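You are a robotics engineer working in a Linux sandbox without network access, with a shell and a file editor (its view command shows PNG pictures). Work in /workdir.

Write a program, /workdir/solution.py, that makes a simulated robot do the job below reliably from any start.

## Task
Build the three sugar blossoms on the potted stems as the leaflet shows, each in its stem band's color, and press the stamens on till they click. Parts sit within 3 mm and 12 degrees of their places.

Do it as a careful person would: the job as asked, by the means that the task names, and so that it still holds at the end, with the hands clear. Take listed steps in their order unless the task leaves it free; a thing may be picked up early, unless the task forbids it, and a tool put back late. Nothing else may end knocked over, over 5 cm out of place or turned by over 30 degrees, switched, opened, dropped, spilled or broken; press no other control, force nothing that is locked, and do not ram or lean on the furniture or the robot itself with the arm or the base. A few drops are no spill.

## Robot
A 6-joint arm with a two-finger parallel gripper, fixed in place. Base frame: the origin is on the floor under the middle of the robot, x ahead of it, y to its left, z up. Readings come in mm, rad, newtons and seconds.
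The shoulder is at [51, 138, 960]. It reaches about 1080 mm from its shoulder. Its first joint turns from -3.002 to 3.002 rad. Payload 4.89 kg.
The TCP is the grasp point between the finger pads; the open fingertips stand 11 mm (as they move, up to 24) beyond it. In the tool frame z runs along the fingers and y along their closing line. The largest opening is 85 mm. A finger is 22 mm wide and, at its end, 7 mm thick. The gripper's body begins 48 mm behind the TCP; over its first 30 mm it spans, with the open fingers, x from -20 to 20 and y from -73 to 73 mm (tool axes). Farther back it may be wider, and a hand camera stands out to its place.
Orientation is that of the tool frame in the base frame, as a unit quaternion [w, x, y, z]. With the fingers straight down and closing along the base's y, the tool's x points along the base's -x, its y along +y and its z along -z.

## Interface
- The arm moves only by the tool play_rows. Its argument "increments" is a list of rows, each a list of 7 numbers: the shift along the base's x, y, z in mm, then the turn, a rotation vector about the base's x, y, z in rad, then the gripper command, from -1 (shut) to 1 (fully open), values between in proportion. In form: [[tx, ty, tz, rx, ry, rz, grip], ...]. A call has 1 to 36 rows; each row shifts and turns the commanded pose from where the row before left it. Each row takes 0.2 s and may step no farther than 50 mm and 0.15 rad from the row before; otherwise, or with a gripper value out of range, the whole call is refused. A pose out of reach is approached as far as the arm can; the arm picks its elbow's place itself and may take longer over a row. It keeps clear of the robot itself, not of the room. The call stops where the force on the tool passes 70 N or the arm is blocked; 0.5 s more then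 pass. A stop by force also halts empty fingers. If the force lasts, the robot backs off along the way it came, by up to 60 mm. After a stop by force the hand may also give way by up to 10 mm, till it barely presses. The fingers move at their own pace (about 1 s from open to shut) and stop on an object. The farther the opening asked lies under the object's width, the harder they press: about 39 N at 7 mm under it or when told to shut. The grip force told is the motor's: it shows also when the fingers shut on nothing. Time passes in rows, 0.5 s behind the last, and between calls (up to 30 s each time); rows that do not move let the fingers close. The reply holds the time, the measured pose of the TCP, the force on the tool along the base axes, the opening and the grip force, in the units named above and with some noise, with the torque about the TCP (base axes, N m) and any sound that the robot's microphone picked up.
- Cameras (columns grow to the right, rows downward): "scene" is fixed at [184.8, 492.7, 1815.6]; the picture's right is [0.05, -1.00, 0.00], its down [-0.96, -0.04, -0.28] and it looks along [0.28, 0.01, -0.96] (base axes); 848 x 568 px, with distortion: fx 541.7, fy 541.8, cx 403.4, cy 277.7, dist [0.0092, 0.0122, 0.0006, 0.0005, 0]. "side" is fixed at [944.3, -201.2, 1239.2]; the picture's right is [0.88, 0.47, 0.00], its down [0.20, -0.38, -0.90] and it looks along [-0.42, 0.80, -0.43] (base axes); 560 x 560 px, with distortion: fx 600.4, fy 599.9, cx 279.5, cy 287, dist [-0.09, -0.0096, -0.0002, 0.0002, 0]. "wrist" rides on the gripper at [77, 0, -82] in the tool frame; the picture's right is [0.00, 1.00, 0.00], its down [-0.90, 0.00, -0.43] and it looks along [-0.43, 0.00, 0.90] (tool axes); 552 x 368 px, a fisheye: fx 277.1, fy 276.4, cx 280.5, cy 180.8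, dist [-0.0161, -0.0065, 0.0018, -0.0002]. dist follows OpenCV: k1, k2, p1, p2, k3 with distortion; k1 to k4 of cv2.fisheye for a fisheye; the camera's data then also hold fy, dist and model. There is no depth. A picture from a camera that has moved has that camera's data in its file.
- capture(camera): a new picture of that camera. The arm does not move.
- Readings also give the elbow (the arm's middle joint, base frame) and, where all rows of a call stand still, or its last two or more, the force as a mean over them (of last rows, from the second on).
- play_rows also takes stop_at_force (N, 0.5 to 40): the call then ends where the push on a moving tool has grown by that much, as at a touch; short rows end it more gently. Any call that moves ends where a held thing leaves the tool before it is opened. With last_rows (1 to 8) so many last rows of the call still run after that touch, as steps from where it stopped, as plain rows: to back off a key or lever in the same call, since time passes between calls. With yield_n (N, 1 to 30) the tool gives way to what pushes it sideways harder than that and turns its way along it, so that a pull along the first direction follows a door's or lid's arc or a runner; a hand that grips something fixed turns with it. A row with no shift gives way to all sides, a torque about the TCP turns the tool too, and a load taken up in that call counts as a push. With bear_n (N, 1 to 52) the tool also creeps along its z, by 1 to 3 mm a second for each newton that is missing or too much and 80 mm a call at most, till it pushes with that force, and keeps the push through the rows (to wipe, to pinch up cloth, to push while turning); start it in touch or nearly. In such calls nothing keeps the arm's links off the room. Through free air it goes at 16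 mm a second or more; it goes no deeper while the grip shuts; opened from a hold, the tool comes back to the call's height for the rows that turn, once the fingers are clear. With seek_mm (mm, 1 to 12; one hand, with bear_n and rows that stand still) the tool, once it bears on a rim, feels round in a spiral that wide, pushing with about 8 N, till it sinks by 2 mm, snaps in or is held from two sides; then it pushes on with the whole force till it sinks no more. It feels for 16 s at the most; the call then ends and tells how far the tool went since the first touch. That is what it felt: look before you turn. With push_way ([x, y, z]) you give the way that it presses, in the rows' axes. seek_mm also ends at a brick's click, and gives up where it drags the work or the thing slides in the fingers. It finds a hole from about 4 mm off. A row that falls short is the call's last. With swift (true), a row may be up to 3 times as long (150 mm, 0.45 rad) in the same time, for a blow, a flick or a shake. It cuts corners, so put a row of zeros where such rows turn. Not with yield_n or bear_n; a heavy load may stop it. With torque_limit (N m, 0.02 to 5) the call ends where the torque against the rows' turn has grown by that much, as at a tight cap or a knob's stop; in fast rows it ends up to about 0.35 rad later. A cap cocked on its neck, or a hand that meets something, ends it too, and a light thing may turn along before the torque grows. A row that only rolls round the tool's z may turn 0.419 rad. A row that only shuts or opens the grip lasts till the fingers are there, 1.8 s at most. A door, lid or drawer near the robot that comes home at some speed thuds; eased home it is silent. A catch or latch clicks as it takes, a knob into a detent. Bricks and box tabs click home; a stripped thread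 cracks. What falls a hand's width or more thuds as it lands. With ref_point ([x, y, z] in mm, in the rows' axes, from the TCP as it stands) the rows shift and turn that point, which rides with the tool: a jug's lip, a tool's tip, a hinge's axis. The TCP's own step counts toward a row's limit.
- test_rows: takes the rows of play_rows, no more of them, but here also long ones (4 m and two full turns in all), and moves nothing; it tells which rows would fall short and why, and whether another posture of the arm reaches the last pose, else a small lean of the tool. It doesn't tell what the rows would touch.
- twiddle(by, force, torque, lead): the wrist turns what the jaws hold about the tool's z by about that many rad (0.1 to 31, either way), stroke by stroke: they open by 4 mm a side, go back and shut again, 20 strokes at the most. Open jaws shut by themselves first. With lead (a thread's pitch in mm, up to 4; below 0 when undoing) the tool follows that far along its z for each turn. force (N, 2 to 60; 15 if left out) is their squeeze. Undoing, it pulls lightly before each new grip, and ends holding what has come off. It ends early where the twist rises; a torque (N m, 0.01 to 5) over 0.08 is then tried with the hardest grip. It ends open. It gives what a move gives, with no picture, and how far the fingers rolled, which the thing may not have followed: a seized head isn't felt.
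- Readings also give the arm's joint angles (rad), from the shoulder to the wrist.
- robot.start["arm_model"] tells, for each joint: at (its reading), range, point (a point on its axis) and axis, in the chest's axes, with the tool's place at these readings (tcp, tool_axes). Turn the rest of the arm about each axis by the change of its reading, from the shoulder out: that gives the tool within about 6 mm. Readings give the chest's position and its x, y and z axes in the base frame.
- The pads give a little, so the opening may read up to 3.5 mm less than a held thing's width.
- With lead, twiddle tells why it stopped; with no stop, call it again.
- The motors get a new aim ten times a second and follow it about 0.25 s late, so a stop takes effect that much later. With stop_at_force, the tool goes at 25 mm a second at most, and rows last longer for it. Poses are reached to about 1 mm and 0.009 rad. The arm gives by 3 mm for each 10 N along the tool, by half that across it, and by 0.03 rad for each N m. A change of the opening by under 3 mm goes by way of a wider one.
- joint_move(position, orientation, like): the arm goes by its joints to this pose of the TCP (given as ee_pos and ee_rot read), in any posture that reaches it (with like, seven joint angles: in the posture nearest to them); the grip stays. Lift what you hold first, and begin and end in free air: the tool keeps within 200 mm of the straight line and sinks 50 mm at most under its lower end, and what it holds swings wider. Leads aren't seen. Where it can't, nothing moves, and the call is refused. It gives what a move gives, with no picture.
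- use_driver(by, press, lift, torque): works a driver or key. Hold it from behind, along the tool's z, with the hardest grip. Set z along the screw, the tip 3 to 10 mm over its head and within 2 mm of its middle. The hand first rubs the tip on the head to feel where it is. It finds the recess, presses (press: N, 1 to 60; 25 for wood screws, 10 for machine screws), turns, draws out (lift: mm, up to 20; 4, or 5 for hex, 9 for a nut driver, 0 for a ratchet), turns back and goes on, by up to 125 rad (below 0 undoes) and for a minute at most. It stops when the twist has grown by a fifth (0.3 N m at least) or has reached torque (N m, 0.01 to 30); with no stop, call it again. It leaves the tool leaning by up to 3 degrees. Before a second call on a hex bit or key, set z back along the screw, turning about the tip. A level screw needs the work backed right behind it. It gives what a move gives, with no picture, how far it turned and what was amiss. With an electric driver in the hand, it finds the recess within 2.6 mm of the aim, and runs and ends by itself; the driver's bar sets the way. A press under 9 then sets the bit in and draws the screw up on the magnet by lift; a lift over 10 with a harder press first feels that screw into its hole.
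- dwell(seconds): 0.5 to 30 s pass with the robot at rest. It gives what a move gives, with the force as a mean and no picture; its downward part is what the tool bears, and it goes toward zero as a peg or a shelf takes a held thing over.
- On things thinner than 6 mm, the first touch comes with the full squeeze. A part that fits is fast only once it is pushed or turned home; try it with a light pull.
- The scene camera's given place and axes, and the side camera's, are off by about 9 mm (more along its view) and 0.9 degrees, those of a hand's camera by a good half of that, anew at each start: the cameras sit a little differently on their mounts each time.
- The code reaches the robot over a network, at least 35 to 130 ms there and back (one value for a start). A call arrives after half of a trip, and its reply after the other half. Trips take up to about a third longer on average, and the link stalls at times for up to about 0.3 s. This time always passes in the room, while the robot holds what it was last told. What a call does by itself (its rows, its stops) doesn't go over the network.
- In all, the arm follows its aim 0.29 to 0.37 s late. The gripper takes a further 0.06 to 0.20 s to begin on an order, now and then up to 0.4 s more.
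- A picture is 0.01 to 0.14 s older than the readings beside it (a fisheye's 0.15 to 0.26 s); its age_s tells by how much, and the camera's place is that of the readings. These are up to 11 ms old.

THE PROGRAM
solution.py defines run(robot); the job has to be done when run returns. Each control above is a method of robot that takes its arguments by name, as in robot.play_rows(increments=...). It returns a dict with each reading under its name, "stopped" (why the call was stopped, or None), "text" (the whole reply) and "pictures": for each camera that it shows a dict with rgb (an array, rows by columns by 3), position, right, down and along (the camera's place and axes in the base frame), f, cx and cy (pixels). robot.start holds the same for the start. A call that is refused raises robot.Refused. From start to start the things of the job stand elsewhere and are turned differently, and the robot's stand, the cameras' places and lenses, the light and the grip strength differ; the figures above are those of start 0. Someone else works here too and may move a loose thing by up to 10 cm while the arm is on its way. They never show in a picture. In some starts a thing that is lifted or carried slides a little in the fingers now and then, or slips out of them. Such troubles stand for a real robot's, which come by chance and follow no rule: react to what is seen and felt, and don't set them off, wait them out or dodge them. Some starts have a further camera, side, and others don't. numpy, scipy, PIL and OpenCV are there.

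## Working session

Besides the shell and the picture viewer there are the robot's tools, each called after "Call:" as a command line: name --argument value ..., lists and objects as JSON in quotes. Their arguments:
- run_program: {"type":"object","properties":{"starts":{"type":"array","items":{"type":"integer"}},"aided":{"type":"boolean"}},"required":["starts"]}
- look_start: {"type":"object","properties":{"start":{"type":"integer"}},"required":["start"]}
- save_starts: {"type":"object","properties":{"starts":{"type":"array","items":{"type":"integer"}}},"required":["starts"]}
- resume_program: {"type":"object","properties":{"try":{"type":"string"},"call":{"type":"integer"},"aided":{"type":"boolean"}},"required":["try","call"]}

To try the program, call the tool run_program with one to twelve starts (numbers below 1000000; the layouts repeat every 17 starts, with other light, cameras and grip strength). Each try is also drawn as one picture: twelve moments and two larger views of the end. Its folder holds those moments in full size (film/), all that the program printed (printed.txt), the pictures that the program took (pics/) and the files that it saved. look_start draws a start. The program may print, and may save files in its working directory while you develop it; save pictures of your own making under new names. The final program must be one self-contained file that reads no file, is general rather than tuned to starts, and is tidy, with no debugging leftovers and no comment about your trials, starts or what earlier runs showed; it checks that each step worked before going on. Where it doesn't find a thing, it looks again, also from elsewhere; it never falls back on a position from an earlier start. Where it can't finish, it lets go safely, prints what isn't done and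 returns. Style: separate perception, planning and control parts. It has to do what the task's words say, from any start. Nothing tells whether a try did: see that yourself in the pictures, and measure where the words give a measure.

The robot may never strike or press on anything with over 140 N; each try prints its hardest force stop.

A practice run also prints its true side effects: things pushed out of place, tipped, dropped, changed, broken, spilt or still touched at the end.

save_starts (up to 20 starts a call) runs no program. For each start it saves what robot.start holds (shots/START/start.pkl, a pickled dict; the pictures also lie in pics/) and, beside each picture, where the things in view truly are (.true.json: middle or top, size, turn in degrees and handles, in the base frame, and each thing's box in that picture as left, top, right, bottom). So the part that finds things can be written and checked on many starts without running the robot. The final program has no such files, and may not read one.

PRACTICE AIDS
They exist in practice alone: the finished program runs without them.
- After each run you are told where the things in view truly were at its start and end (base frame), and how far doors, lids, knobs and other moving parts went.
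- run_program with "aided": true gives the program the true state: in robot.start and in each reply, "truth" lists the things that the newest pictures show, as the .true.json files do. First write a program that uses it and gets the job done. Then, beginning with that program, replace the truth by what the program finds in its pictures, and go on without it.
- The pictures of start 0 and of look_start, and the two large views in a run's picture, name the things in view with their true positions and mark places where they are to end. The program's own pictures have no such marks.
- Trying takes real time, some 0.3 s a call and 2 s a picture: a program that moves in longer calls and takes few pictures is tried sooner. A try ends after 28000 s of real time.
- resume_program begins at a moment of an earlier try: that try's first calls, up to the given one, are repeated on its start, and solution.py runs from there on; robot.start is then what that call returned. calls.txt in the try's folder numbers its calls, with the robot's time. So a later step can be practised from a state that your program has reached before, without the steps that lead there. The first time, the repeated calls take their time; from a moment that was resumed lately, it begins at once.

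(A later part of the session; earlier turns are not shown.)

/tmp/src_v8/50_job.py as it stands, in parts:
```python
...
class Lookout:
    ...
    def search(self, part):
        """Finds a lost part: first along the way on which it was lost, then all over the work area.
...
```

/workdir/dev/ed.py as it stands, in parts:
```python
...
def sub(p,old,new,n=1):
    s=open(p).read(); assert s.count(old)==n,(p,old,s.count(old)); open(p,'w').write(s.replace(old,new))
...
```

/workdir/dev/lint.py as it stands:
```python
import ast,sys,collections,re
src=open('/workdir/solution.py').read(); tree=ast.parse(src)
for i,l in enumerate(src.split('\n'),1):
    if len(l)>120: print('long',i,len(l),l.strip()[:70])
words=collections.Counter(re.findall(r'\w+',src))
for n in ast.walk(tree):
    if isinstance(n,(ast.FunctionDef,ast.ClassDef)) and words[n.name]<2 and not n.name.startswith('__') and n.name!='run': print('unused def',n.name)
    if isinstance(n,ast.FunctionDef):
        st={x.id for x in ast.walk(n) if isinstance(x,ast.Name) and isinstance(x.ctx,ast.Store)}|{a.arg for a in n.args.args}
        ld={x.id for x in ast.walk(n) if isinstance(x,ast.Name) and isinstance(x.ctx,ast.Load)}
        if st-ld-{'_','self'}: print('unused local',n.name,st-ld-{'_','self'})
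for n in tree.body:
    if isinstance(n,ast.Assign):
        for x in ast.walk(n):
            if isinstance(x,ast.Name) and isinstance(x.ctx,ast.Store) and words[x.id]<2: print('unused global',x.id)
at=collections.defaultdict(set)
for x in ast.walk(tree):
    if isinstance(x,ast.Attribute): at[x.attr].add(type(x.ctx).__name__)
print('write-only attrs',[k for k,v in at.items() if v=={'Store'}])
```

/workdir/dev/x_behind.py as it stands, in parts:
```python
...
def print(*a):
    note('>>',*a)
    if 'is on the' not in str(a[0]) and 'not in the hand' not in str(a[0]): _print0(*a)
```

Call:
run_program --starts '[411,412,413,414,415,416,417,418]' --aided true

```text
start 411: the program ran to its end; ended at 734 s after 518 calls; force stops 0; side effects: none; picture: runs/029_start411/film.png
truly, at the start (base frame, mm): potted stems middle [518.0, 578.0, 851.0], turned 18.0 degrees; leaf pair middle [626.0, 449.0, 778.0], turned -50.0 degrees; calyx middle [548.0, 413.0, 781.0], turned -50.0 degrees; large petal ring middle [271.0, 831.0, 782.0], turned -52.0 degrees; small petal ring middle [259.0, 707.0, 782.0], turned -52.0 degrees; leaf pair middle [684.0, 379.0, 778.0], turned -50.0 degrees; calyx middle [577.0, 378.0, 781.0], turned -50.0 degrees; large petal ring middle [326.0, 760.0, 782.0], turned -52.0 degrees; small petal ring middle [148.0, 849.0, 782.0], turned -52.0 degrees; leaf pair middle [741.0, 310.0, 778.0], turned -50.0 degrees; calyx middle [606.0, 344.0, 781.0], turned -50.0 degrees; large petal ring middle [216.0, 902.0, 782.0], turned -52.0 degrees; small petal ring middle [203.0, 778.0, 782.0], turned -52.0 degrees; stamen middle [633.0, 308.0, 784.0], turned 130.0 degrees; stamen middle [662.0, 274.0, 784.0], turned 130.0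 degrees; stamen middle [691.0, 239.0, 784.0], turned 130.0 degrees
truly, at the end (base frame, mm): potted stems middle [518.0, 577.0, 851.0], turned 20.0 degrees; leaf pair middle [591.0, 600.0, 898.0], turned 19.0 degrees; calyx middle [590.0, 601.0, 907.0], turned 19.0 degrees; large petal ring middle [449.0, 548.0, 909.0], turned -52.0 degrees; small petal ring middle [448.0, 547.0, 915.0], turned -53.0 degrees; leaf pair middle [449.0, 547.0, 888.0], turned 20.0 degrees; calyx middle [448.0, 549.0, 897.0], turned 20.0 degrees; large petal ring middle [514.0, 592.0, 939.0], turned -52.0 degrees; small petal ring middle [512.0, 591.0, 945.0], turned -55.0 degrees; leaf pair middle [513.0, 592.0, 918.0], turned 20.0 degrees; calyx middle [513.0, 593.0, 927.0], turned 20.0 degrees; large petal ring middle [591.0, 601.0, 919.0], turned -53.0 degrees; small petal ring middle [590.0, 600.0, 925.0], turned -53.0 degrees; stamen middle [591.0, 600.0, 933.0], turned 150.0 degrees; stamen middle [448.0, 547.0, 923.0], turned 149.0 degrees; stamen middle [513.0, 592.0, 953.0], turned 150.0 degrees
real 695 s, cpu 29 s, 129 pictures

start 412: the program ran to its end; ended at 675 s after 466 calls; force stops 0; side effects: none; picture: runs/029_start412/film.png
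truly, at the start (base frame, mm): potted stems middle [471.0, 596.0, 851.0], turned -10.0 degrees; leaf pair middle [543.0, 435.0, 778.0], turned -34.0 degrees; calyx middle [479.0, 378.0, 781.0], turned -34.0 degrees; large petal ring middle [279.0, 776.0, 782.0], turned -48.0 degrees; small petal ring middle [276.0, 652.0, 782.0], turned -48.0 degrees; leaf pair middle [618.0, 385.0, 778.0], turned -34.0 degrees; calyx middle [516.0, 353.0, 781.0], turned -34.0 degrees; large petal ring middle [339.0, 710.0, 782.0], turned -48.0 degrees; small petal ring middle [155.0, 785.0, 782.0], turned -48.0 degrees; leaf pair middle [693.0, 335.0, 778.0], turned -34.0 degrees; calyx middle [553.0, 328.0, 781.0], turned -34.0 degrees; large petal ring middle [218.0, 843.0, 782.0], turned -48.0 degrees; small petal ring middle [215.0, 718.0, 782.0], turned -48.0 degrees; stamen middle [590.0, 302.0, 784.0], turned 146.0 degrees; stamen middle [628.0, 278.0, 784.0], turned 146.0 degrees; stamen middle [665.0, 253.0, 784.0], turned 146.0 degrees
truly, at the end (base frame, mm): potted stems middle [471.0, 596.0, 851.0], turned -10.0 degrees; leaf pair middle [545.0, 579.0, 898.0], turned -10.0 degrees; calyx middle [546.0, 580.0, 907.0], turned -10.0 degrees; large petal ring middle [396.0, 605.0, 909.0], turned -82.0 degrees; small petal ring middle [395.0, 605.0, 915.0], turned -82.0 degrees; leaf pair middle [396.0, 604.0, 888.0], turned -10.0 degrees; calyx middle [397.0, 606.0, 897.0], turned -10.0 degrees; large petal ring middle [476.0, 611.0, 939.0], turned -83.0 degrees; small petal ring middle [474.0, 611.0, 945.0], turned -83.0 degrees; leaf pair middle [474.0, 611.0, 918.0], turned -10.0 degrees; calyx middle [475.0, 613.0, 927.0], turned -10.0 degrees; large petal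 ring middle [547.0, 579.0, 919.0], turned -82.0 degrees; small petal ring middle [545.0, 579.0, 925.0], turned -85.0 degrees; stamen middle [546.0, 579.0, 933.0], turned 177.0 degrees; stamen middle [396.0, 605.0, 923.0], turned 171.0 degrees; stamen middle [474.0, 612.0, 953.0], turned 169.0 degrees
real 647 s, cpu 29 s, 129 pictures

start 413: the program ran to its end; ended at 1013 s after 630 calls; force stops 0; side effects: none; picture: runs/029_start413/film.png
truly, at the start (base frame, mm): potted stems middle [613.0, 706.0, 851.0], turned 109.0 degrees; leaf pair middle [737.0, 573.0, 778.0], turned -47.0 degrees; calyx middle [662.0, 533.0, 781.0], turned -47.0 degrees; large petal ring middle [404.0, 875.0, 782.0], turned -45.0 degrees; small petal ring middle [407.0, 751.0, 782.0], turned -45.0 degrees; leaf pair middle [799.0, 507.0, 778.0], turned -47.0 degrees; calyx middle [692.0, 500.0, 781.0], turned -47.0 degrees; large petal ring middle [468.0, 811.0, 782.0], turned -45.0 degrees; small petal ring middle [279.0, 878.0, 782.0], turned -45.0 degrees; leaf pair middle [860.0, 441.0, 778.0], turned -47.0 degrees; calyx middle [723.0, 467.0, 781.0], turned -47.0 degrees; large petal ring middle [340.0, 938.0, 782.0], turned -45.0 degrees; small petal ring middle [343.0, 814.0, 782.0], turned -45.0 degrees; stamen middle [753.0, 433.0, 784.0], turned 133.0 degrees; stamen middle [783.0, 400.0, 784.0], turned 133.0 degrees; stamen middle [814.0, 367.0, 784.0], turned 133.0 degrees
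truly, at the end (base frame, mm): potted stems middle [613.0, 706.0, 851.0], turned 109.0 degrees; leaf pair middle [593.0, 779.0, 898.0], turned -71.0 degrees; calyx middle [593.0, 779.0, 907.0], turned -109.0 degrees; large petal ring middle [642.0, 636.0, 909.0], turned -36.0 degrees; small petal ring middle [641.0, 635.0, 915.0], turned -36.0 degrees; leaf pair middle [641.0, 636.0, 888.0], turned 109.0 degrees; calyx middle [641.0, 636.0, 897.0], turned 36.0 degrees; large petal ring middle [598.0, 701.0, 939.0], turned -35.0 degrees; small petal ring middle [597.0, 700.0, 945.0], turned -37.0 degrees; leaf pair middle [598.0, 701.0, 918.0], turned 108.0 degrees; calyx middle [599.0, 702.0, 927.0], turned -35.0 degrees; large petal ring middle [594.0, 779.0, 919.0], turned -108.0 degrees; small petal ring middle [592.0, 778.0, 925.0], turned -35.0 degrees; stamen middle [592.0, 779.0, 933.0], turned 131.0 degrees; stamen middle [641.0, 635.0, 923.0], turned 137.0 degrees; stamen middle [598.0, 701.0, 953.0], turned -175.0 degrees
Trying again: a move was hindered (stopped in row 11: the held thing left the tool; the commanded pose is now the measured one).
real 829 s, cpu 46 s, 153 pictures

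start 414: the program ran to its end; ended at 655 s after 471 calls; force stops 0; side effects: none; picture: runs/029_start414/film.png
truly, at the start (base frame, mm): potted stems middle [530.0, 706.0, 851.0], turned -121.0 degrees; leaf pair middle [648.0, 629.0, 778.0], turned -48.0 degrees; calyx middle [571.0, 590.0, 781.0], turned -48.0 degrees; large petal ring middle [362.0, 888.0, 782.0], turned -51.0 degrees; small petal ring middle [353.0, 764.0, 782.0], turned -51.0 degrees; leaf pair middle [708.0, 563.0, 778.0], turned -48.0 degrees; calyx middle [602.0, 557.0, 781.0], turned -48.0 degrees; large petal ring middle [419.0, 818.0, 782.0], turned -51.0 degrees; small petal ring middle [239.0, 903.0, 782.0], turned -51.0 degrees; leaf pair middle [769.0, 496.0, 778.0], turned -48.0 degrees; calyx middle [632.0, 523.0, 781.0], turned -48.0 degrees; large petal ring middle [305.0, 957.0, 782.0], turned -51.0 degrees; small petal ring middle [296.0, 833.0, 782.0], turned -51.0 degrees; stamen middle [662.0, 489.0, 784.0], turned 132.0 degrees; stamen middle [692.0, 456.0, 784.0], turned 132.0 degrees; stamen middle [722.0, 423.0, 784.0], turned 132.0 degrees
truly, at the end (base frame, mm): potted stems middle [530.0, 706.0, 851.0], turned -121.0 degrees; leaf pair middle [487.0, 643.0, 898.0], turned -121.0 degrees; calyx middle [488.0, 643.0, 907.0], turned -122.0 degrees; large petal ring middle [567.0, 774.0, 909.0], turned -50.0 degrees; small petal ring middle [566.0, 773.0, 915.0], turned -50.0 degrees; leaf pair middle [566.0, 773.0, 888.0], turned 58.0 degrees; calyx middle [565.0, 774.0, 897.0], turned 22.0 degrees; large petal ring middle [544.0, 698.0, 939.0], turned -50.0 degrees; small petal ring middle [543.0, 698.0, 945.0], turned -50.0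 degrees; leaf pair middle [543.0, 698.0, 918.0], turned 58.0 degrees; calyx middle [544.0, 699.0, 927.0], turned -50.0 degrees; large petal ring middle [487.0, 644.0, 919.0], turned -52.0 degrees; small petal ring middle [486.0, 643.0, 925.0], turned -52.0 degrees; stamen middle [487.0, 643.0, 933.0], turned 161.0 degrees; stamen middle [566.0, 773.0, 923.0], turned 161.0 degrees; stamen middle [543.0, 698.0, 953.0], turned 161.0 degrees
real 628 s, cpu 28 s, 129 pictures

start 415: the program ran to its end; ended at 716 s after 497 calls; force stops 0; side effects: none; picture: runs/029_start415/film.png
truly, at the start (base frame, mm): potted stems middle [509.0, 693.0, 851.0], turned 47.0 degrees; leaf pair middle [569.0, 575.0, 778.0], turned -39.0 degrees; calyx middle [500.0, 524.0, 781.0], turned -39.0 degrees; large petal ring middle [317.0, 888.0, 782.0], turned -44.0 degrees; small petal ring middle [321.0, 764.0, 782.0], turned -44.0 degrees; leaf pair middle [639.0, 519.0, 778.0], turned -39.0 degrees; calyx middle [535.0, 496.0, 781.0], turned -39.0 degrees; large petal ring middle [381.0, 825.0, 782.0], turned -44.0 degrees; small petal ring middle [193.0, 889.0, 782.0], turned -44.0 degrees; leaf pair middle [710.0, 463.0, 778.0], turned -39.0 degrees; calyx middle [570.0, 468.0, 781.0], turned -39.0 degrees; large petal ring middle [252.0, 951.0, 782.0], turned -44.0 degrees; small petal ring middle [257.0, 826.0, 782.0], turned -44.0 degrees; stamen middle [605.0, 439.0, 784.0], turned 141.0 degrees; stamen middle [640.0, 411.0, 784.0], turned 141.0 degrees; stamen middle [675.0, 383.0, 784.0], turned 141.0 degrees
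truly, at the end (base frame, mm): potted stems middle [508.0, 693.0, 851.0], turned 48.0 degrees; leaf pair middle [562.0, 746.0, 898.0], turned -132.0 degrees; calyx middle [563.0, 746.0, 907.0], turned -96.0 degrees; large petal ring middle [461.0, 635.0, 909.0], turned -24.0 degrees; small petal ring middle [460.0, 633.0, 915.0], turned -25.0 degrees; leaf pair middle [460.0, 634.0, 888.0], turned 47.0 degrees; calyx middle [460.0, 635.0, 897.0], turned 47.0 degrees; large petal ring middle [496.0, 704.0, 939.0], turned -24.0 degrees; small petal ring middle [495.0, 703.0, 945.0], turned -96.0 degrees; leaf pair middle [496.0, 704.0, 918.0], turned 47.0 degrees; calyx middle [496.0, 705.0, 927.0], turned -25.0 degrees; large petal ring middle [563.0, 746.0, 919.0], turned -96.0 degrees; small petal ring middle [561.0, 746.0, 925.0], turned -96.0 degrees; stamen middle [562.0, 747.0, 933.0], turned 178.0 degrees; stamen middle [460.0, 634.0, 923.0], turned 178.0 degrees; stamen middle [496.0, 704.0, 953.0], turned 177.0 degrees
real 709 s, cpu 28 s, 129 pictures

start 416: the program ran to its end; ended at 729 s after 498 calls; force stops 0; side effects: none; picture: runs/029_start416/film.png
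truly, at the start (base frame, mm): potted stems middle [544.0, 577.0, 851.0], turned 125.0 degrees; leaf pair middle [633.0, 402.0, 778.0], turned -44.0 degrees; calyx middle [560.0, 358.0, 781.0], turned -44.0 degrees; large petal ring middle [272.0, 711.0, 782.0], turned -47.0 degrees; small petal ring middle [270.0, 587.0, 782.0], turned -47.0 degrees; leaf pair middle [698.0, 340.0, 778.0], turned -44.0 degrees; calyx middle [592.0, 327.0, 781.0], turned -44.0 degrees; large petal ring middle [333.0, 645.0, 782.0], turned -47.0 degrees; small petal ring middle [147.0, 719.0, 782.0], turned -47.0 degrees; leaf pair middle [763.0, 278.0, 778.0], turned -44.0 degrees; calyx middle [625.0, 296.0, 781.0], turned -44.0 degrees; large petal ring middle [210.0, 777.0, 782.0], turned -47.0 degrees; small petal ring middle [209.0, 653.0, 782.0], turned -47.0 degrees; stamen middle [656.0, 264.0, 784.0], turned 136.0 degrees; stamen middle [689.0, 232.0, 784.0], turned 136.0 degrees; stamen middle [721.0, 201.0, 784.0], turned 136.0 degrees
truly, at the end (base frame, mm): potted stems middle [543.0, 577.0, 851.0], turned 125.0 degrees; leaf pair middle [503.0, 642.0, 898.0], turned 125.0 degrees; calyx middle [502.0, 642.0, 907.0], turned 53.0 degrees; large petal ring middle [590.0, 517.0, 909.0], turned -92.0 degrees; small petal ring middle [589.0, 517.0, 915.0], turned -91.0 degrees; leaf pair middle [589.0, 517.0, 888.0], turned 125.0 degrees; calyx middle [589.0, 519.0, 897.0], turned -20.0 degrees; large petal ring middle [531.0, 568.0, 939.0], turned -91.0 degrees; small petal ring middle [529.0, 568.0, 945.0], turned -90.0 degrees; leaf pair middle [530.0, 568.0, 918.0], turned 125.0 degrees; calyx middle [531.0, 569.0, 927.0], turned -19.0 degrees; large petal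 ring middle [504.0, 641.0, 919.0], turned -92.0 degrees; small petal ring middle [502.0, 642.0, 925.0], turned -91.0 degrees; stamen middle [503.0, 642.0, 933.0], turned 154.0 degrees; stamen middle [589.0, 517.0, 923.0], turned 152.0 degrees; stamen middle [530.0, 568.0, 953.0], turned 152.0 degrees
real 692 s, cpu 28 s, 130 pictures

start 417: the program ran to its end; ended at 678 s after 514 calls; force stops 0; side effects: none; picture: runs/029_start417/film.png
truly, at the start (base frame, mm): potted stems middle [552.0, 602.0, 851.0], turned -149.0 degrees; leaf pair middle [666.0, 420.0, 778.0], turned -56.0 degrees; calyx middle [585.0, 393.0, 781.0], turned -56.0 degrees; large petal ring middle [342.0, 734.0, 782.0], turned -48.0 degrees; small petal ring middle [339.0, 610.0, 782.0], turned -48.0 degrees; leaf pair middle [716.0, 345.0, 778.0], turned -56.0 degrees; calyx middle [609.0, 355.0, 781.0], turned -56.0 degrees; large petal ring middle [402.0, 668.0, 782.0], turned -48.0 degrees; small petal ring middle [218.0, 743.0, 782.0], turned -48.0 degrees; leaf pair middle [765.0, 270.0, 778.0], turned -56.0 degrees; calyx middle [634.0, 318.0, 781.0], turned -56.0 degrees; large petal ring middle [281.0, 801.0, 782.0], turned -48.0 degrees; small petal ring middle [278.0, 677.0, 782.0], turned -48.0 degrees; stamen middle [658.0, 280.0, 784.0], turned 124.0 degrees; stamen middle [683.0, 242.0, 784.0], turned 124.0 degrees; stamen middle [708.0, 205.0, 784.0], turned 124.0 degrees
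truly, at the end (base frame, mm): potted stems middle [552.0, 602.0, 851.0], turned -150.0 degrees; leaf pair middle [485.0, 567.0, 898.0], turned -150.0 degrees; calyx middle [486.0, 568.0, 907.0], turned -79.0 degrees; large petal ring middle [617.0, 643.0, 909.0], turned -78.0 degrees; small petal ring middle [615.0, 643.0, 915.0], turned -82.0 degrees; leaf pair middle [615.0, 643.0, 888.0], turned 30.0 degrees; calyx middle [616.0, 644.0, 897.0], turned -7.0 degrees; large petal ring middle [561.0, 588.0, 939.0], turned -79.0 degrees; small petal ring middle [559.0, 587.0, 945.0], turned -79.0 degrees; leaf pair middle [560.0, 587.0, 918.0], turned 30.0 degrees; calyx middle [560.0, 589.0, 927.0], turned -6.0 degrees; large petal ring middle [485.0, 568.0, 919.0], turned -78.0 degrees; small petal ring middle [483.0, 567.0, 925.0], turned -78.0 degrees; stamen middle [484.0, 567.0, 933.0], turned 132.0 degrees; stamen middle [616.0, 643.0, 923.0], turned 133.0 degrees; stamen middle [560.0, 588.0, 953.0], turned 132.0 degrees
real 659 s, cpu 27 s, 129 pictures

start 418: the program ran to its end; ended at 707 s after 473 calls; force stops 0; side effects: none; picture: runs/029_start418/film.png
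truly, at the start (base frame, mm): potted stems middle [513.0, 622.0, 851.0], turned -158.0 degrees; leaf pair middle [653.0, 468.0, 778.0], turned -60.0 degrees; calyx middle [571.0, 446.0, 781.0], turned -60.0 degrees; large petal ring middle [319.0, 799.0, 782.0], turned -42.0 degrees; small petal ring middle [328.0, 675.0, 782.0], turned -42.0 degrees; leaf pair middle [698.0, 390.0, 778.0], turned -60.0 degrees; calyx middle [593.0, 407.0, 781.0], turned -60.0 degrees; large petal ring middle [385.0, 739.0, 782.0], turned -42.0 degrees; small petal ring middle [194.0, 796.0, 782.0], turned -42.0 degrees; leaf pair middle [743.0, 312.0, 778.0], turned -60.0 degrees; calyx middle [615.0, 368.0, 781.0], turned -60.0 degrees; large petal ring middle [252.0, 859.0, 782.0], turned -42.0 degrees; small petal ring middle [261.0, 735.0, 782.0], turned -42.0 degrees; stamen middle [636.0, 328.0, 784.0], turned 120.0 degrees; stamen middle [659.0, 289.0, 784.0], turned 120.0 degrees; stamen middle [681.0, 250.0, 784.0], turned 120.0 degrees
truly, at the end (base frame, mm): potted stems middle [513.0, 621.0, 851.0], turned -158.0 degrees; leaf pair middle [441.0, 597.0, 898.0], turned -159.0 degrees; calyx middle [442.0, 597.0, 907.0], turned -86.0 degrees; large petal ring middle [583.0, 653.0, 909.0], turned -85.0 degrees; small petal ring middle [581.0, 653.0, 915.0], turned -86.0 degrees; leaf pair middle [581.0, 652.0, 888.0], turned -158.0 degrees; calyx middle [583.0, 652.0, 897.0], turned -85.0 degrees; large petal ring middle [519.0, 606.0, 939.0], turned -87.0 degrees; small petal ring middle [518.0, 606.0, 945.0], turned -87.0 degrees; leaf pair middle [518.0, 606.0, 918.0], turned 23.0 degrees; calyx middle [518.0, 607.0, 927.0], turned -14.0 degrees; large petal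 ring middle [442.0, 597.0, 919.0], turned -87.0 degrees; small petal ring middle [440.0, 597.0, 925.0], turned -86.0 degrees; stamen middle [441.0, 597.0, 933.0], turned 122.0 degrees; stamen middle [582.0, 653.0, 923.0], turned 123.0 degrees; stamen middle [519.0, 606.0, 953.0], turned 124.0 degrees
real 693 s, cpu 27 s, 129 pictures
```

```bash
cd /workdir; grep -E "!!|>> Try|loose|lay |pick .* False|drag" runs/029_start413/notes.txt | grep -v snap | cut -c1-200; python - <<'EOF'
import re,glob,collections,numpy as np
D=collections.defaultdict(list)
for f in sorted(glob.glob('/workdir/runs/02[4-9]_*/notes.txt')):
    n=f.split('/')[-2]
    if n[:3] in ('025','027'): continue
    for l in open(f):
        m=re.search(r'confirm (pot|board of \w+) edge (\S+) (\S+) colour (\S+) (\S+)',l)
        if m: D['confirm '+m[1]+' edge'].append((float(m[2]),n)); D['confirm '+m[1]+' colour'].append((float(m[4]),n))
        m=re.search(r' part \w+ (.*?) edge (\S+) (\S+) colour (\S+)',l)
        if m: D['part '+m[1]].append((float(m[2]),n))
        m=re.search(r'held \w+ (.*?) (True|False) edge (\S+)',l)
        if m: D['held '+m[1]+m[2]].append((float(m[3]),n))
        m=re.search(r'stays pot (\S+)',l)
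        if m: D['stays'].append((float(m[1]),n))
        m=re.search(r'discover (pot|board of \w+) (\S+)',l)
        if m: D['discover '+m[1]].append((float(m[2]),n))
        m=re.search(r'spot (\S+)',l)
        if m: D['spot'].append((float(m[1]),n))
for k,v in sorted(D.items()):
    v.sort(); print(k,len(v),'med',v[len(v)//2][0],[(a,b[-3:]) for a,b in v[:5]])
EOF
```

```text
92 t157 !! play_rows ['heard: thud', 'stopped in row 11: the held thing left the tool; the commanded pose is now the measured one'] [759.5, 528.4, 1007.1] 69.50
92 t157 >> Trying again: a move was hindered (stopped in row 11: the held thing left the tool; the commanded pose is now the measured one).
93 t158 >> Trying again: the green leaf pair is not in the hand.
112 t209 loose green leaf pair cover 0.86 edge 0.61 [758.13 562.56 762.02] 0.52 [(0, 0.87), (0, 0.84), (0, 0.82), (170, 0.67), (170, 0.64)]
245 t414 !! play_rows ['heard: thud', 'stopped in row 3: the held thing left the tool; the commanded pose is now the measured one'] [362.5, 895.9, 1010.5] 50.30
245 t414 >> Trying again: a move was hindered (stopped in row 3: the held thing left the tool; the commanded pose is now the measured one).
246 t415 >> Trying again: the purple large ring is not in the hand.
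265 t465 loose purple large ring cover 0.84 edge 0.58 [329.21 917.86 766.72] 24.95 [(20, 0.83), (20, 0.82), (150, 0.65), (150, 0.64), (160, 0.58)]
265 t465 pick purple large ring False yaw 83.26 pitch 20.00 rel 4.95 55.96 65.57
278 t496 lay purple large ring yaw 15.00 pitch -6.00 tilt 0.88 [481.35 683.55 775.62]
303 t568 loose purple large ring cover 0.84 edge 0.54 [468.87 684.62 756.5 ] 1.52 [(0, 0.79), (0, 0.77), (0, 0.76), (180, 0.63), (180, 0.59)]
confirm board of greens colour 229 med 0.79 [(0.46, '220'), (0.5, '416'), (0.51, '220'), (0.54, '212'), (0.54, '415')]
confirm board of greens edge 229 med 0.43 [(0.28, '220'), (0.3, '220'), (0.31, '211'), (0.31, '415'), (0.32, '210')]
confirm board of petals colour 162 med 0.87 [(0.81, '212'), (0.81, '223'), (0.81, '411'), (0.82, '213'), (0.82, '221')]
confirm board of petals edge 162 med 0.5 [(0.38, '224'), (0.39, '418'), (0.41, '219'), (0.41, '416'), (0.42, '418')]
confirm pot colour 769 med 0.77 [(0.5, '211'), (0.54, '211'), (0.57, '219'), (0.58, '212'), (0.58, '417')]
confirm pot edge 769 med 0.41 [(0.23, '418'), (0.24, '418'), (0.25, '418'), (0.28, '418'), (0.29, '413')]
discover board of greens 24 med 0.73 [(0.65, '222'), (0.67, '418'), (0.69, '223'), (0.69, '224'), (0.71, '212')]
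discover board of petals 24 med 0.85 [(0.83, '220'), (0.83, '221'), (0.83, '223'), (0.83, '411'), (0.83, '416')]
discover pot 32 med 0.7 [(0.64, '221'), (0.65, '221'), (0.65, '221'), (0.66, '221'), (0.67, '212')]
held calyxFalse 115 med 0.41 [(0.31, '418'), (0.33, '415'), (0.33, '416'), (0.34, '211'), (0.34, '213')]
held calyxTrue 58 med 0.32 [(0.27, '418'), (0.28, '411'), (0.28, '411'), (0.29, '212'), (0.29, '216')]
held large ringFalse 113 med 0.34 [(0.24, '212'), (0.24, '215'), (0.24, '412'), (0.24, '416'), (0.25, '214')]
held large ringTrue 58 med 0.34 [(0.25, '413'), (0.28, '215'), (0.29, '212'), (0.3, '209'), (0.3, '220')]
held leaf pairFalse 136 med 0.45 [(0.29, '213'), (0.29, '418'), (0.32, '219'), (0.32, '417'), (0.33, '211')]
held leaf pairTrue 69 med 0.41 [(0.35, '412'), (0.36, '215'), (0.36, '224'), (0.36, '412'), (0.37, '212')]
held small ringFalse 108 med 0.33 [(0.21, '416'), (0.22, '220'), (0.23, '220'), (0.23, '411'), (0.23, '413')]
held small ringTrue 54 med 0.38 [(0.25, '210'), (0.26, '220'), (0.26, '414'), (0.27, '411'), (0.28, '216')]
held stamenFalse 107 med 0.35 [(0.2, '211'), (0.2, '418'), (0.21, '418'), (0.22, '219'), (0.22, '411')]
held stamenTrue 54 med 0.32 [(0.23, '411'), (0.24, '212'), (0.25, '411'), (0.26, '209'), (0.26, '220')]
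part calyx 115 med 0.39 [(0.22, '211'), (0.23, '418'), (0.25, '214'), (0.26, '417'), (0.27, '219')]
part large ring 113 med 0.48 [(0.32, '211'), (0.35, '415'), (0.36, '220'), (0.37, '416'), (0.38, '210')]
part leaf pair 136 med 0.52 [(0.36, '414'), (0.37, '211'), (0.39, '210'), (0.4, '224'), (0.42, '415')]
part small ring 109 med 0.39 [(0.1, '219'), (0.13, '219'), (0.16, '418'), (0.17, '414'), (0.18, '209')]
part stamen 75 med 0.46 [(0.04, '210'), (0.04, '210'), (0.04, '210'), (0.05, '210'), (0.05, '210')]
spot 25 med 0.76 [(0.39, '416'), (0.63, '412'), (0.64, '213'), (0.65, '212'), (0.72, '218')]
stays 574 med 0.4 [(0.24, '415'), (0.26, '211'), (0.26, '216'), (0.26, '216'), (0.27, '211')]
```

```bash
cd /workdir; ls runs | cut -d_ -f1 | uniq -c | tr '\n' ' '; echo; grep -H " part .* small ring" runs/0[12][0-9]_*/notes.txt | awk '{for(i=1;i<=NF;i++) if($i=="edge") print $(i+1), $0}' | sort -n | cut -c1-200 | sed 's/runs\///; s/\/notes.txt//' | grep -v "^0.0" | sed -n 1,44p
```

```text
      1 002       1 003       1 004       1 005       1 006       1 007       1 008       1 009       1 010       8 011      12 012       6 013       4 014       8 015       8 016       6 017       5 018       4 019       1 020       1 021       8 022       1 023      12 024       6 025       4 026       6 027       8 028       8 029 
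0.10 016_start12:602 t1196 part purple small ring edge 0.10 231.38 colour 0.58 1.00 moved [2.89 2.56 0.52] -22.39 [0.08 0.07 0.09 0.08 0.1  0.1 ]
0.10 016_start12:766 t1564 part pink small ring edge 0.10 248.07 colour 0.51 1.00 moved [ 3.36  2.17 -0.2 ] -20.49 [0.07 0.06 0.07 0.08 0.08 0.1 ]
0.10 016_start2:697 t1669 part pink small ring edge 0.10 250.02 colour 0.51 1.00 moved [ 2.64  2.   -0.26] -22.41 [0.07 0.07 0.08 0.09 0.08 0.1 ]
0.10 016_start5:457 t790 part purple small ring edge 0.10 212.82 colour 0.58 1.00 moved [ 0.03  0.55 -0.06] -26.68 [0.08 0.09 0.08 0.08 0.1  0.1 ]
0.10 016_start5:596 t1045 part pink small ring edge 0.10 234.47 colour 0.52 1.00 moved [ 2.4   1.85 -0.09] -20.14 [0.08 0.07 0.08 0.08 0.1  0.06]
0.10 016_start6:776 t1721 part purple small ring edge 0.10 215.56 colour 0.61 1.00 moved [-0.06  3.34  0.08] -32.49 [0.07 0.07 0.08 0.08 0.1  0.06]
0.10 019_start5:623 t1241 part purple small ring edge 0.10 208.44 colour 0.52 1.00 moved [1.9  1.14 0.4 ] -21.45 [0.08 0.09 0.08 0.08 0.1  0.1 ]
0.10 022_start12:700 t1467 part purple small ring edge 0.10 234.25 colour 0.59 1.00 moved [3.29 2.09 0.29] -17.04 [0.07 0.07 0.08 0.09 0.09 0.1 ]
0.10 022_start12:768 t1596 part white small ring edge 0.10 113.55 colour 0.04 1.00 moved [3.28 0.38 0.06] -8.30 [0.1  0.09 0.09 0.09 0.07 0.1 ]
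0.10 022_start13:831 t1731 part pink small ring edge 0.10 119.17 colour 0.51 1.00 moved [2.15 1.47 0.02] -3.45 [0.08 0.1  0.09 0.09 0.1  0.08]
0.10 022_start3:896 t2060 part purple small ring edge 0.10 115.68 colour 0.72 1.00 moved [1.97 0.81 0.06] 32.14 [0.1  0.1  0.1  0.1  0.08 0.09]
0.10 022_start4:613 t1246 part white small ring edge 0.10 106.92 colour 0.62 1.00 moved [1.5  1.7  0.06] -34.42 [0.07 0.07 0.09 0.1  0.1  0.07]
0.10 022_start4:615 t1249 part white small ring edge 0.10 209.20 colour 0.56 1.00 moved [0.31 3.24 0.14] 33.90 [0.08 0.07 0.09 0.1  0.1  0.08]
0.10 022_start4:657 t1384 part white small ring edge 0.10 104.89 colour 0.62 1.00 moved [-2.77 -2.76  0.08] 35.23 [0.08 0.09 0.1  0.1  0.1  0.09]
0.10 024_start219:345 t541 part white small ring edge 0.10 192.78 colour 0.52 1.00 moved [2.05 2.31 0.25] 7.46 [0.1  0.1  0.09 0.07 0.1  0.1 ]
0.10 025_start22:871 t1864 part pink small ring edge 0.10 209.52 colour 0.50 1.00 moved [0.94 2.41 0.17] 21.93 [0.06 0.09 0.1  0.09 0.09 0.08]
0.10 025_start23:1016 t2136 part white small ring edge 0.10 104.63 colour 0.08 1.00 moved [2.42 2.48 0.1 ] 23.61 [0.08 0.08 0.1  0.09 0.08 0.08]
0.10 025_start23:747 t1623 part purple small ring edge 0.10 107.26 colour 0.78 1.00 moved [1.89 0.72 0.07] 33.44 [0.08 0.09 0.09 0.1  0.1  0.07]
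0.10 025_start23:812 t1743 part white small ring edge 0.10 108.19 colour 0.47 1.00 moved [-2.57 -1.33 -0.06] -25.12 [0.08 0.07 0.09 0.09 0.1  0.07]
0.10 025_start23:859 t1830 part white small ring edge 0.10 109.31 colour 0.52 1.00 moved [-2.76 -1.32 -0.1 ] 15.96 [0.04 0.1  0.09 0.08 0.09 0.06]
0.10 025_start24:454 t802 part purple small ring edge 0.10 95.61 colour 0.52 1.00 moved [2.66 1.03 0.07] -20.84 [0.06 0.09 0.09 0.08 0.1  0.1 ]
0.10 025_start24:521 t920 part white small ring edge 0.10 107.10 colour 0.45 1.00 moved [2.22 3.16 0.12] 10.47 [0.1  0.1  0.09 0.1  0.09 0.07]
0.10 025_start27:828 t1666 part pink small ring edge 0.10 231.86 colour 0.47 1.00 moved [-2.    3.2  -0.15] 1.01 [0.09 0.1  0.08 0.07 0.08 0.08]
0.10 025_start31:442 t734 part white small ring edge 0.10 215.83 colour 0.48 1.00 moved [3.45 2.72 0.1 ] -16.85 [0.08 0.08 0.07 0.09 0.1  0.1 ]
0.11 019_start2:580 t1165 part purple small ring edge 0.11 114.87 colour 0.54 1.00 moved [ 3.35 -0.46  0.05] 32.09 [0.08 0.08 0.11 0.09 0.09 0.1 ]
0.11 019_start2:672 t1365 part white small ring edge 0.11 110.98 colour 0.28 1.00 moved [ 2.4  -1.2   0.08] 32.57 [0.09 0.09 0.11 0.1  0.09 0.09]
0.11 019_start2:764 t1570 part pink small ring edge 0.11 125.27 colour 0.49 1.00 moved [1.78 2.4  0.15] -25.43 [0.09 0.11 0.11 0.1  0.11 0.11]
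0.11 019_start5:621 t1239 part purple small ring edge 0.11 116.87 colour 0.82 1.00 moved [-2.97 -2.28 -0.08] 13.59 [0.11 0.07 0.09 0.09 0.09 0.09]
0.11 022_start11:1113 t2439 part purple small ring edge 0.11 121.16 colour 0.76 1.00 moved [1.92 0.91 0.11] -32.66 [0.09 0.08 0.1  0.11 0.11 0.09]
0.11 022_start11:1213 t2658 part white small ring edge 0.11 114.35 colour 0.65 1.00 moved [-2.42 -0.8  -0.07] 10.18 [0.1  0.11 0.1  0.1  0.1  0.1 ]
0.11 022_start12:698 t1465 part purple small ring edge 0.11 115.05 colour 0.52 1.00 moved [2.98 3.08 0.07] -23.81 [0.1  0.09 0.1  0.1  0.11 0.1 ]
0.11 022_start12:840 t1728 part pink small ring edge 0.11 122.25 colour 0.54 1.00 moved [2.45 2.79 0.05] 24.45 [0.09 0.09 0.11 0.09 0.08 0.1 ]
0.11 025_start17:531 t1073 part purple small ring edge 0.11 108.43 colour 0.61 1.00 moved [1.41 1.98 0.07] 29.19 [0.09 0.1  0.11 0.11 0.11 0.09]
0.11 025_start22:564 t1091 part purple small ring edge 0.11 107.85 colour 0.61 1.00 moved [ 0.71 -0.54  0.02] 32.88 [0.08 0.08 0.11 0.11 0.11 0.1 ]
0.11 025_start22:869 t1862 part pink small ring edge 0.11 97.46 colour 0.51 0.96 moved [ 1.96  0.42 -0.01] 24.30 [0.08 0.11 0.11 0.1  0.1  0.11]
0.11 025_start24:586 t1038 part pink small ring edge 0.11 119.48 colour 0.57 1.00 moved [2.51 1.74 0.1 ] -25.10 [0.07 0.08 0.1  0.09 0.11 0.09]
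0.11 025_start27:696 t1417 part purple small ring edge 0.11 214.05 colour 0.61 1.00 moved [2.97 2.15 0.26] 0.15 [0.09 0.09 0.08 0.08 0.09 0.11]
0.11 025_start31:440 t733 part white small ring edge 0.11 107.34 colour 0.41 1.00 moved [1.88 3.65 0.07] 34.68 [0.11 0.11 0.09 0.11 0.11 0.09]
0.11 025_start31:544 t902 part pink small ring edge 0.11 123.52 colour 0.65 1.00 moved [1.61 0.15 0.02] -35.65 [0.09 0.08 0.09 0.11 0.1  0.08]
0.11 025_start31:672 t1264 part pink small ring edge 0.11 132.82 colour 0.59 1.00 moved [-2.8  -2.41  0.13] -14.74 [0.07 0.1  0.1  0.07 0.07 0.11]
0.11 027_start225:558 t1036 part white small ring edge 0.11 108.87 colour 0.50 1.00 moved [-0.64  3.28  0.06] 31.40 [0.08 0.11 0.09 0.11 0.1  0.1 ]
0.11 027_start227:714 t1256 part pink small ring edge 0.11 119.48 colour 0.62 1.00 moved [1.77 1.12 0.08] -35.37 [0.1  0.09 0.1  0.1  0.11 0.09]
0.12 019_start2:801 t1681 part pink small ring edge 0.12 123.00 colour 0.56 1.00 moved [2.57 2.19 0.01] 23.89 [0.09 0.12 0.12 0.1  0.1  0.11]
0.12 022_start11:1276 t2828 part white small ring edge 0.12 115.44 colour 0.87 1.00 moved [-1.9   1.9  -0.05] 12.85 [0.06 0.12 0.11 0.1  0.09 0.1 ]
```

```bash
cd /workdir; grep -H " part .* small ring" runs/0[12][0-9]_*/notes.txt | awk '{for(i=1;i<=NF;i++) if($i=="edge") print $(i+1), $0}' | sort -n | cut -c1-200 | sed 's/runs\///; s/\/notes.txt//; s/small ring edge//; s/colour.*moved//' | awk '$1>=0.12 && $1<=0.21' | cut -c1-140 | head -50
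```

```text
0.12 019_start2:801 t1681 part pink  0.12 123.00  [2.57 2.19 0.01] 23.89 [0.09 0.12 0.12 0.1  0.1  0.11]
0.12 022_start11:1276 t2828 part white  0.12 115.44  [-1.9   1.9  -0.05] 12.85 [0.06 0.12 0.11 0.1  0.09 0.1 ]
0.12 022_start13:633 t1258 part purple  0.12 110.22  [3.07 2.47 0.03] -18.80 [0.09 0.07 0.1  0.11 0.12 0.12]
0.12 022_start8:1032 t2155 part pink  0.12 113.91  [2.43 3.28 0.1 ] -26.77 [0.1  0.09 0.09 0.1  0.12 0.1 ]
0.12 025_start22:762 t1612 part white  0.12 101.27  [1.95 1.24 0.06] 34.61 [0.07 0.1  0.1  0.11 0.12 0.09]
0.12 025_start27:614 t1196 part purple  0.12 106.55  [1.59 0.89 0.06] -33.62 [0.1  0.09 0.11 0.12 0.12 0.1 ]
0.12 025_start27:826 t1664 part pink  0.12 114.07  [1.9  2.97 0.08] -25.77 [0.1  0.11 0.11 0.11 0.12 0.11]
0.13 024_start219:343 t539 part white  0.13 95.38  [2.2  2.33 0.06] 26.56 [0.12 0.12 0.13 0.13 0.12 0.11]
0.13 025_start27:694 t1415 part purple  0.13 106.56  [3.07 2.2  0.07] -25.02 [0.09 0.12 0.12 0.1  0.13 0.08]
0.15 016_start13:673 t1472 part purple  0.15 111.65  [ 0.57 -0.28  0.13] -0.44 [0.15 0.15 0.11 0.11 0.1  0.15]
0.15 025_start23:1032 t2187 part white  0.15 77.69  [ 0.59  0.79 -0.01] -14.79 [0.14 0.13 0.13 0.12 0.14 0.15]
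0.16 015_start103:359 t494 part white  0.16 101.59  [ 0.09 -0.04  0.05] 0.55 [0.16 0.16 0.13 0.13 0.13 0.16]
0.16 016_start1:517 t890 part white  0.16 101.08  [0.14 0.41 0.03] 1.38 [0.16 0.16 0.13 0.13 0.13 0.16]
0.16 016_start6:957 t2225 part white  0.16 194.11  [ 0.96 -3.4   0.25] -17.56 [0.14 0.12 0.14 0.14 0.16 0.16]
0.16 025_start24:703 t1346 part pink  0.16 121.34  [-0.65 -0.    0.18] 0.52 [0.15 0.16 0.12 0.11 0.11 0.11]
0.16 029_start418:313 t475 part purple  0.16 105.09  [ 0.27 -0.25  0.07] 1.83 [0.16 0.16 0.12 0.11 0.11 0.16]
0.17 012_start1:363 t506 part white  0.17 100.04  [-0.15  0.18  0.04] 1.16 [0.16 0.17 0.12 0.12 0.13 0.17]
0.17 015_start109:379 t537 part pink  0.17 126.69  [-0.21 -0.21  0.08] 1.24 [0.17 0.17 0.12 0.12 0.12 0.1 ]
0.17 025_start22:722 t1512 part white  0.17 189.39  [-0.9   1.03 -0.32] 13.42 [0.17 0.17 0.16 0.15 0.14 0.11]
0.17 025_start24:569 t1014 part white  0.17 108.92  [0.14 0.26 0.09] 0.56 [0.17 0.17 0.13 0.13 0.13 0.17]
0.17 029_start414:317 t449 part purple  0.17 110.92  [ 0.07 -0.05  0.19] -1.47 [0.17 0.17 0.13 0.13 0.13 0.17]
0.18 012_start14:365 t501 part white  0.18 110.14  [0.05 0.6  0.18] -0.07 [0.18 0.18 0.15 0.15 0.13 0.18]
0.18 012_start6:339 t496 part purple  0.18 107.92  [0.15 0.11 0.17] -1.49 [0.18 0.17 0.15 0.14 0.14 0.18]
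0.18 015_start103:330 t458 part purple  0.18 104.02  [-0.07 -0.36  0.01] 0.36 [0.18 0.18 0.13 0.13 0.13 0.18]
0.18 016_start6:953 t2219 part purple  0.18 108.81  [-0.04 -0.34  0.11] -5.72 [0.18 0.14 0.14 0.12 0.12 0.18]
0.18 019_start1:556 t1081 part white  0.18 100.45  [0.34 0.08 0.07] 0.30 [0.18 0.17 0.14 0.14 0.14 0.18]
0.18 022_start4:705 t1489 part white  0.18 106.10  [0.58 0.58 0.04] 2.60 [0.18 0.18 0.12 0.12 0.12 0.18]
0.18 024_start209:402 t656 part pink  0.18 118.63  [-0.24  0.05  0.09] 0.01 [0.18 0.18 0.13 0.12 0.11 0.18]
0.18 024_start211:378 t611 part white  0.18 116.57  [-0.03  0.13  0.12] -0.59 [0.17 0.18 0.14 0.14 0.14 0.17]
0.18 025_start23:857 t1828 part pink  0.18 118.38  [ 0.37 -0.08  0.12] 0.07 [0.18 0.12 0.14 0.14 0.12 0.18]
0.18 025_start31:499 t845 part white  0.18 233.94  [-0.25 -0.67  0.12] 0.20 [0.18 0.18 0.14 0.14 0.13 0.18]
0.18 025_start31:526 t878 part white  0.18 110.35  [-0.68 -0.1   0.04] -0.40 [0.18 0.18 0.14 0.14 0.14 0.18]
0.19 011_start1:350 t470 part purple  0.19 104.65  [-0.41  0.08  0.01] -0.41 [0.19 0.19 0.16 0.16 0.18 0.19]
0.19 015_start109:350 t498 part white  0.19 111.18  [0.27 1.2  0.23] -0.50 [0.19 0.19 0.13 0.13 0.1  0.19]
0.19 017_start4:369 t546 part white  0.19 106.28  [-0.12 -0.02  0.03] 0.76 [0.19 0.19 0.13 0.13 0.15 0.13]
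0.19 019_start5:806 t1591 part pink  0.19 121.42  [-0.23  0.28  0.02] 0.11 [0.19 0.19 0.12 0.14 0.12 0.19]
0.19 029_start415:362 t527 part white  0.19 107.64  [-0.07  0.17  0.14] -0.17 [0.19 0.19 0.15 0.14 0.12 0.19]
0.19 029_start418:370 t555 part pink  0.19 113.32  [ 0.34 -0.17  0.15] 0.11 [0.19 0.19 0.11 0.12 0.12 0.19]
0.20 011_start1:430 t569 part white  0.20 100.51  [0.35 0.96 0.16] -0.31 [0.2  0.2  0.16 0.16 0.16 0.2 ]
0.20 011_start4:398 t557 part white  0.20 102.52  [-0.49 -0.1   0.02] -0.38 [0.2  0.2  0.13 0.15 0.15 0.2 ]
0.20 011_start8:361 t514 part pink  0.20 110.63  [0.85 0.71 0.04] -0.89 [0.2  0.2  0.15 0.13 0.13 0.2 ]
0.20 012_start1:330 t466 part purple  0.20 104.82  [ 0.32 -0.07  0.03] 0.03 [0.2  0.2  0.15 0.15 0.15 0.2 ]
0.20 012_start6:403 t581 part pink  0.20 117.58  [-0.64 -0.12  0.06] 0.95 [0.2  0.2  0.14 0.12 0.13 0.2 ]
0.20 015_start103:388 t532 part pink  0.20 112.72  [-0.4  -0.28  0.13] 1.85 [0.2  0.2  0.13 0.13 0.13 0.13]
0.20 017_start4:407 t600 part pink  0.20 119.70  [ 0.23 -0.12  0.22] -1.06 [0.2  0.2  0.12 0.11 0.11 0.2 ]
0.20 017_start7:412 t626 part white  0.20 107.94  [-0.28 -0.83  0.06] -0.51 [0.2  0.15 0.15 0.15 0.13 0.2 ]
0.20 018_start14:486 t794 part white  0.20 111.85  [0.24 0.02 0.1 ] -0.78 [0.19 0.19 0.14 0.14 0.14 0.2 ]
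0.20 022_start13:683 t1364 part purple  0.20 114.09  [-0.24  0.33  0.13] 1.74 [0.2  0.2  0.12 0.13 0.13 0.13]
0.20 022_start4:596 t1222 part purple  0.20 111.93  [-0.04  0.18  0.05] 1.83 [0.2  0.2  0.13 0.13 0.13 0.2 ]
0.20 024_start210:310 t530 part purple  0.20 107.87  [-0.28 -0.03  0.18] -3.13 [0.2  0.15 0.15 0.14 0.14 0.2 ]
```

```bash
cd /workdir; cat src/00_head.py; sed -n 1,40p src/10_shape.py; grep -n "^# =\|^# [A-Z].*$" solution.py | head -40; sed -n 1,30p src/20_view.py
```

```text
"""Builds three sugar blossoms on the stems of a pot.

Lengths are in mm, forces in N and angles in degrees unless a name says otherwise.
Poses are 4 x 4 matrices in the robot's base frame.
"""
import contextlib
import copy
import functools
import itertools
import re
from collections import namedtuple

import cv2
import numpy as np
from scipy.optimize import least_squares
from scipy.spatial import KDTree
from scipy.spatial.distance import cdist
from scipy.spatial.transform import Rotation

# ======================================================================================
# Geometry
# ======================================================================================

UP = np.array([0.0, 0.0, 1.0])


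def make_pose(position=(0, 0, 0), axes=np.eye(3)):
    pose = np.eye(4)
    pose[:3, :3], pose[:3, 3] = axes, position
    return pose


def turn(order, angles):
    return Rotation.from_euler(order, angles, degrees=True).as_matrix()


def upright(position, yaw=0.0):
    return make_pose(position, turn("z", yaw))


def shifted(pose, shift):
    return make_pose(pose[:3, 3] + shift, pose[:3, :3])


def twisted(pose, twist):
    """The pose after a shift (mm) and a turn (rad) about its own origin, in outer axes."""
    return make_pose(pose[:3, 3] + twist[:3], Rotation.from_rotvec(twist[3:]).as_matrix() @ pose[:3, :3])


def twist_between(start, end):
    return np.r_[end[:3, 3] - start[:3, 3], Rotation.from_matrix(end[:3, :3] @ start[:3, :3].T).as_rotvec()]


def inverse(pose):
    return make_pose(-pose[:3, :3].T @ pose[:3, 3], pose[:3, :3].T)


def carry(pose, points):
    return np.asarray(points, float) @ pose[:3, :3].T + pose[:3, 3]


def unit(vectors):
    return vectors / np.maximum(np.linalg.norm(vectors, axis=-1, keepdims=True), 1e-9)


def wrap(angle, period=360.0):
    return (angle + period / 2) % period - period / 2


def bearing(vector):
    return np.degrees(np.arctan2(vector[1], vector[0]))


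def heading(angle):
    return turn("z", angle)[:, 0]


def yaw_of(pose):
    return bearing(pose[:3, 0])


def tilt_of(pose):
    return np.degrees(np.arccos(np.clip(pose[2, 2], -1, 1)))


def circle(radius, height, count):
    angles = 2 * np.pi * (np.arange(count) + 0.5) / count
    return np.c_[radius * np.cos(angles), radius * np.sin(angles), np.full(count, float(height))]


# ======================================================================================
# Models of the things
# ======================================================================================

class Shape:
    """A rigid thing as a camera sees it.

    It has sharp edges, round sides, faces that hide what is behind them, spots that show its colour
    and gaps beside it that do not.
    """

    def __init__(self):
        self.edges = np.zeros((0, 3, 3))    # point, step along the edge, way into the surface
        self.sides = np.zeros((0, 3, 3))    # point on the axis, step along it, (radius, 0, 0)
        self.spots = np.zeros((0, 4))       # point, +1 for a spot or -1 for a gap
        self.faces = np.zeros((0, 3, 3))
        self.edge_colours, self.side_colours, self.spot_colours = [], [], []

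    def add_edge(self, points, inward, colour):
        edges = np.stack([points, np.gradient(points, axis=0), unit(inward)], axis=1)
        self.edges = np.r_[self.edges, edges]
        self.edge_colours += [colour] * len(points)
        return self

    def add_rim(self, radius, height, colour, hole=False):
        points = circle(radius, height, int(np.clip(4 * radius, 10, 90)))
        return self.add_edge(points, points * [1, 1, 0] * (1 if hole else -1), colour)

    def add_strip(self, left, right):
        faces = np.r_[np.stack([left[:-1], left[1:], right[1:]], axis=1),
                      np.stack([left[:-1], right[:-1], right[1:]], axis=1)]
        areas = np.linalg.norm(np.cross(faces[:, 1] - faces[:, 0], faces[:, 2] - faces[:, 0]), axis=1)
        self.faces = np.r_[self.faces, faces[areas > 1e-6]]
        return self

    def add_spots(self, points, colour, sign=1):
        self.spots = np.r_[self.spots, np.c_[points, np.full(len(points), sign)]]
        self.spot_colours += [colour] * len(points)
        return self
20:# ======================================================================================
21:# Geometry
22:# ======================================================================================
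91:# ======================================================================================
92:# Models of the things
93:# ======================================================================================
235:# A part's frame has its origin under the hub. Built as the leaflet shows, its axes are the pot's.
238:# Let go on the desk, it falls upright from a tilt under righting and upside down from one over overturning.
248:# The pins of the two boards: kind, x, y.
353:# Palm, wrist and camera.
365:# ======================================================================================
366:# Perception
367:# ======================================================================================
369:# Colour classes: log(red / green) and log(blue / green), and their spreads.
1069:# ======================================================================================
1070:# Planning
1071:# ======================================================================================
1569:# ======================================================================================
1570:# Control
1571:# ======================================================================================
1754:# ======================================================================================
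1755:# The job
1756:# ======================================================================================

# ======================================================================================
# Perception
# ======================================================================================

# Colour classes: log(red / green) and log(blue / green), and their spreads.
CHROMA = {
    "green": ((-0.29, -0.72), (0.18, 0.29)),
    "soil": ((-0.14, -0.43), (0.12, 0.15)),
    "yellow": ((0.20, -1.40), (0.13, 0.38)),
    "white": ((0.03, -0.14), (0.10, 0.13)),
    "pale": ((-0.02, -0.30), (0.11, 0.20)),
    "pink": ((0.56, 0.10), (0.22, 0.16)),
    "purple": ((0.21, 0.42), (0.14, 0.22)),
}
PAPER = np.array([0.06, -0.12])
NO_FACES = np.zeros((0, 3, 3))


def sample(image, pixels):
    pixels = pixels.astype(np.float32)
    return cv2.remap(image, pixels[..., 0], pixels[..., 1], cv2.INTER_LINEAR)


class View:
    """One picture, with the camera's pose and the faces (the hand's, say) that stand in its way."""

    def __init__(self, picture):
        self.rgb = picture["rgb"].astype(np.float32)
        self.fisheye = picture.get("model") == "fisheye"
```

```bash
cd /workdir; python - <<'EOF'
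exec(open('/workdir/dev/ed.py').read())
sub('/workdir/src/00_head.py','''"""Builds three sugar blossoms on the stems of a pot.

''','''"""Builds three sugar blossoms on the stems of a pot.

Step by step as on the leaflet, each stem gets a leaf pair, a calyx, the large and the small petal ring of its
band's colour, and a stamen. Perception fits models of pot, boards and parts to the hand camera's pictures,
planning chooses grips and viewpoints that keep the hand clear, control moves the arm, and the job ties them
together. A part that is lost on the way is searched for, set upright if need be, and put on again.

''')
EOF
python dev/build.py final; python dev/lint.py; tail -3 runs/028_start301/printed.txt; ls runs/028_start301/film; rm -rf runs/00[2-9]_* runs/01[0-4]_*/pics; df -h /workdir | tail -1; cp solution.py dev/solution_v9_final.txt
```

```text
2286 lines
write-only attrs []
The purple blossom is built.
The pink blossom is built.
The white blossom is built.
00_0s.png
01_29s.png
02_67s.png
03_91s.png
04_134s.png
05_169s.png
06_235s.png
07_294s.png
08_404s.png
09_498s.png
10_649s.png
11_702s.png
/dev/vda        252G   13G   70G  15% /
```

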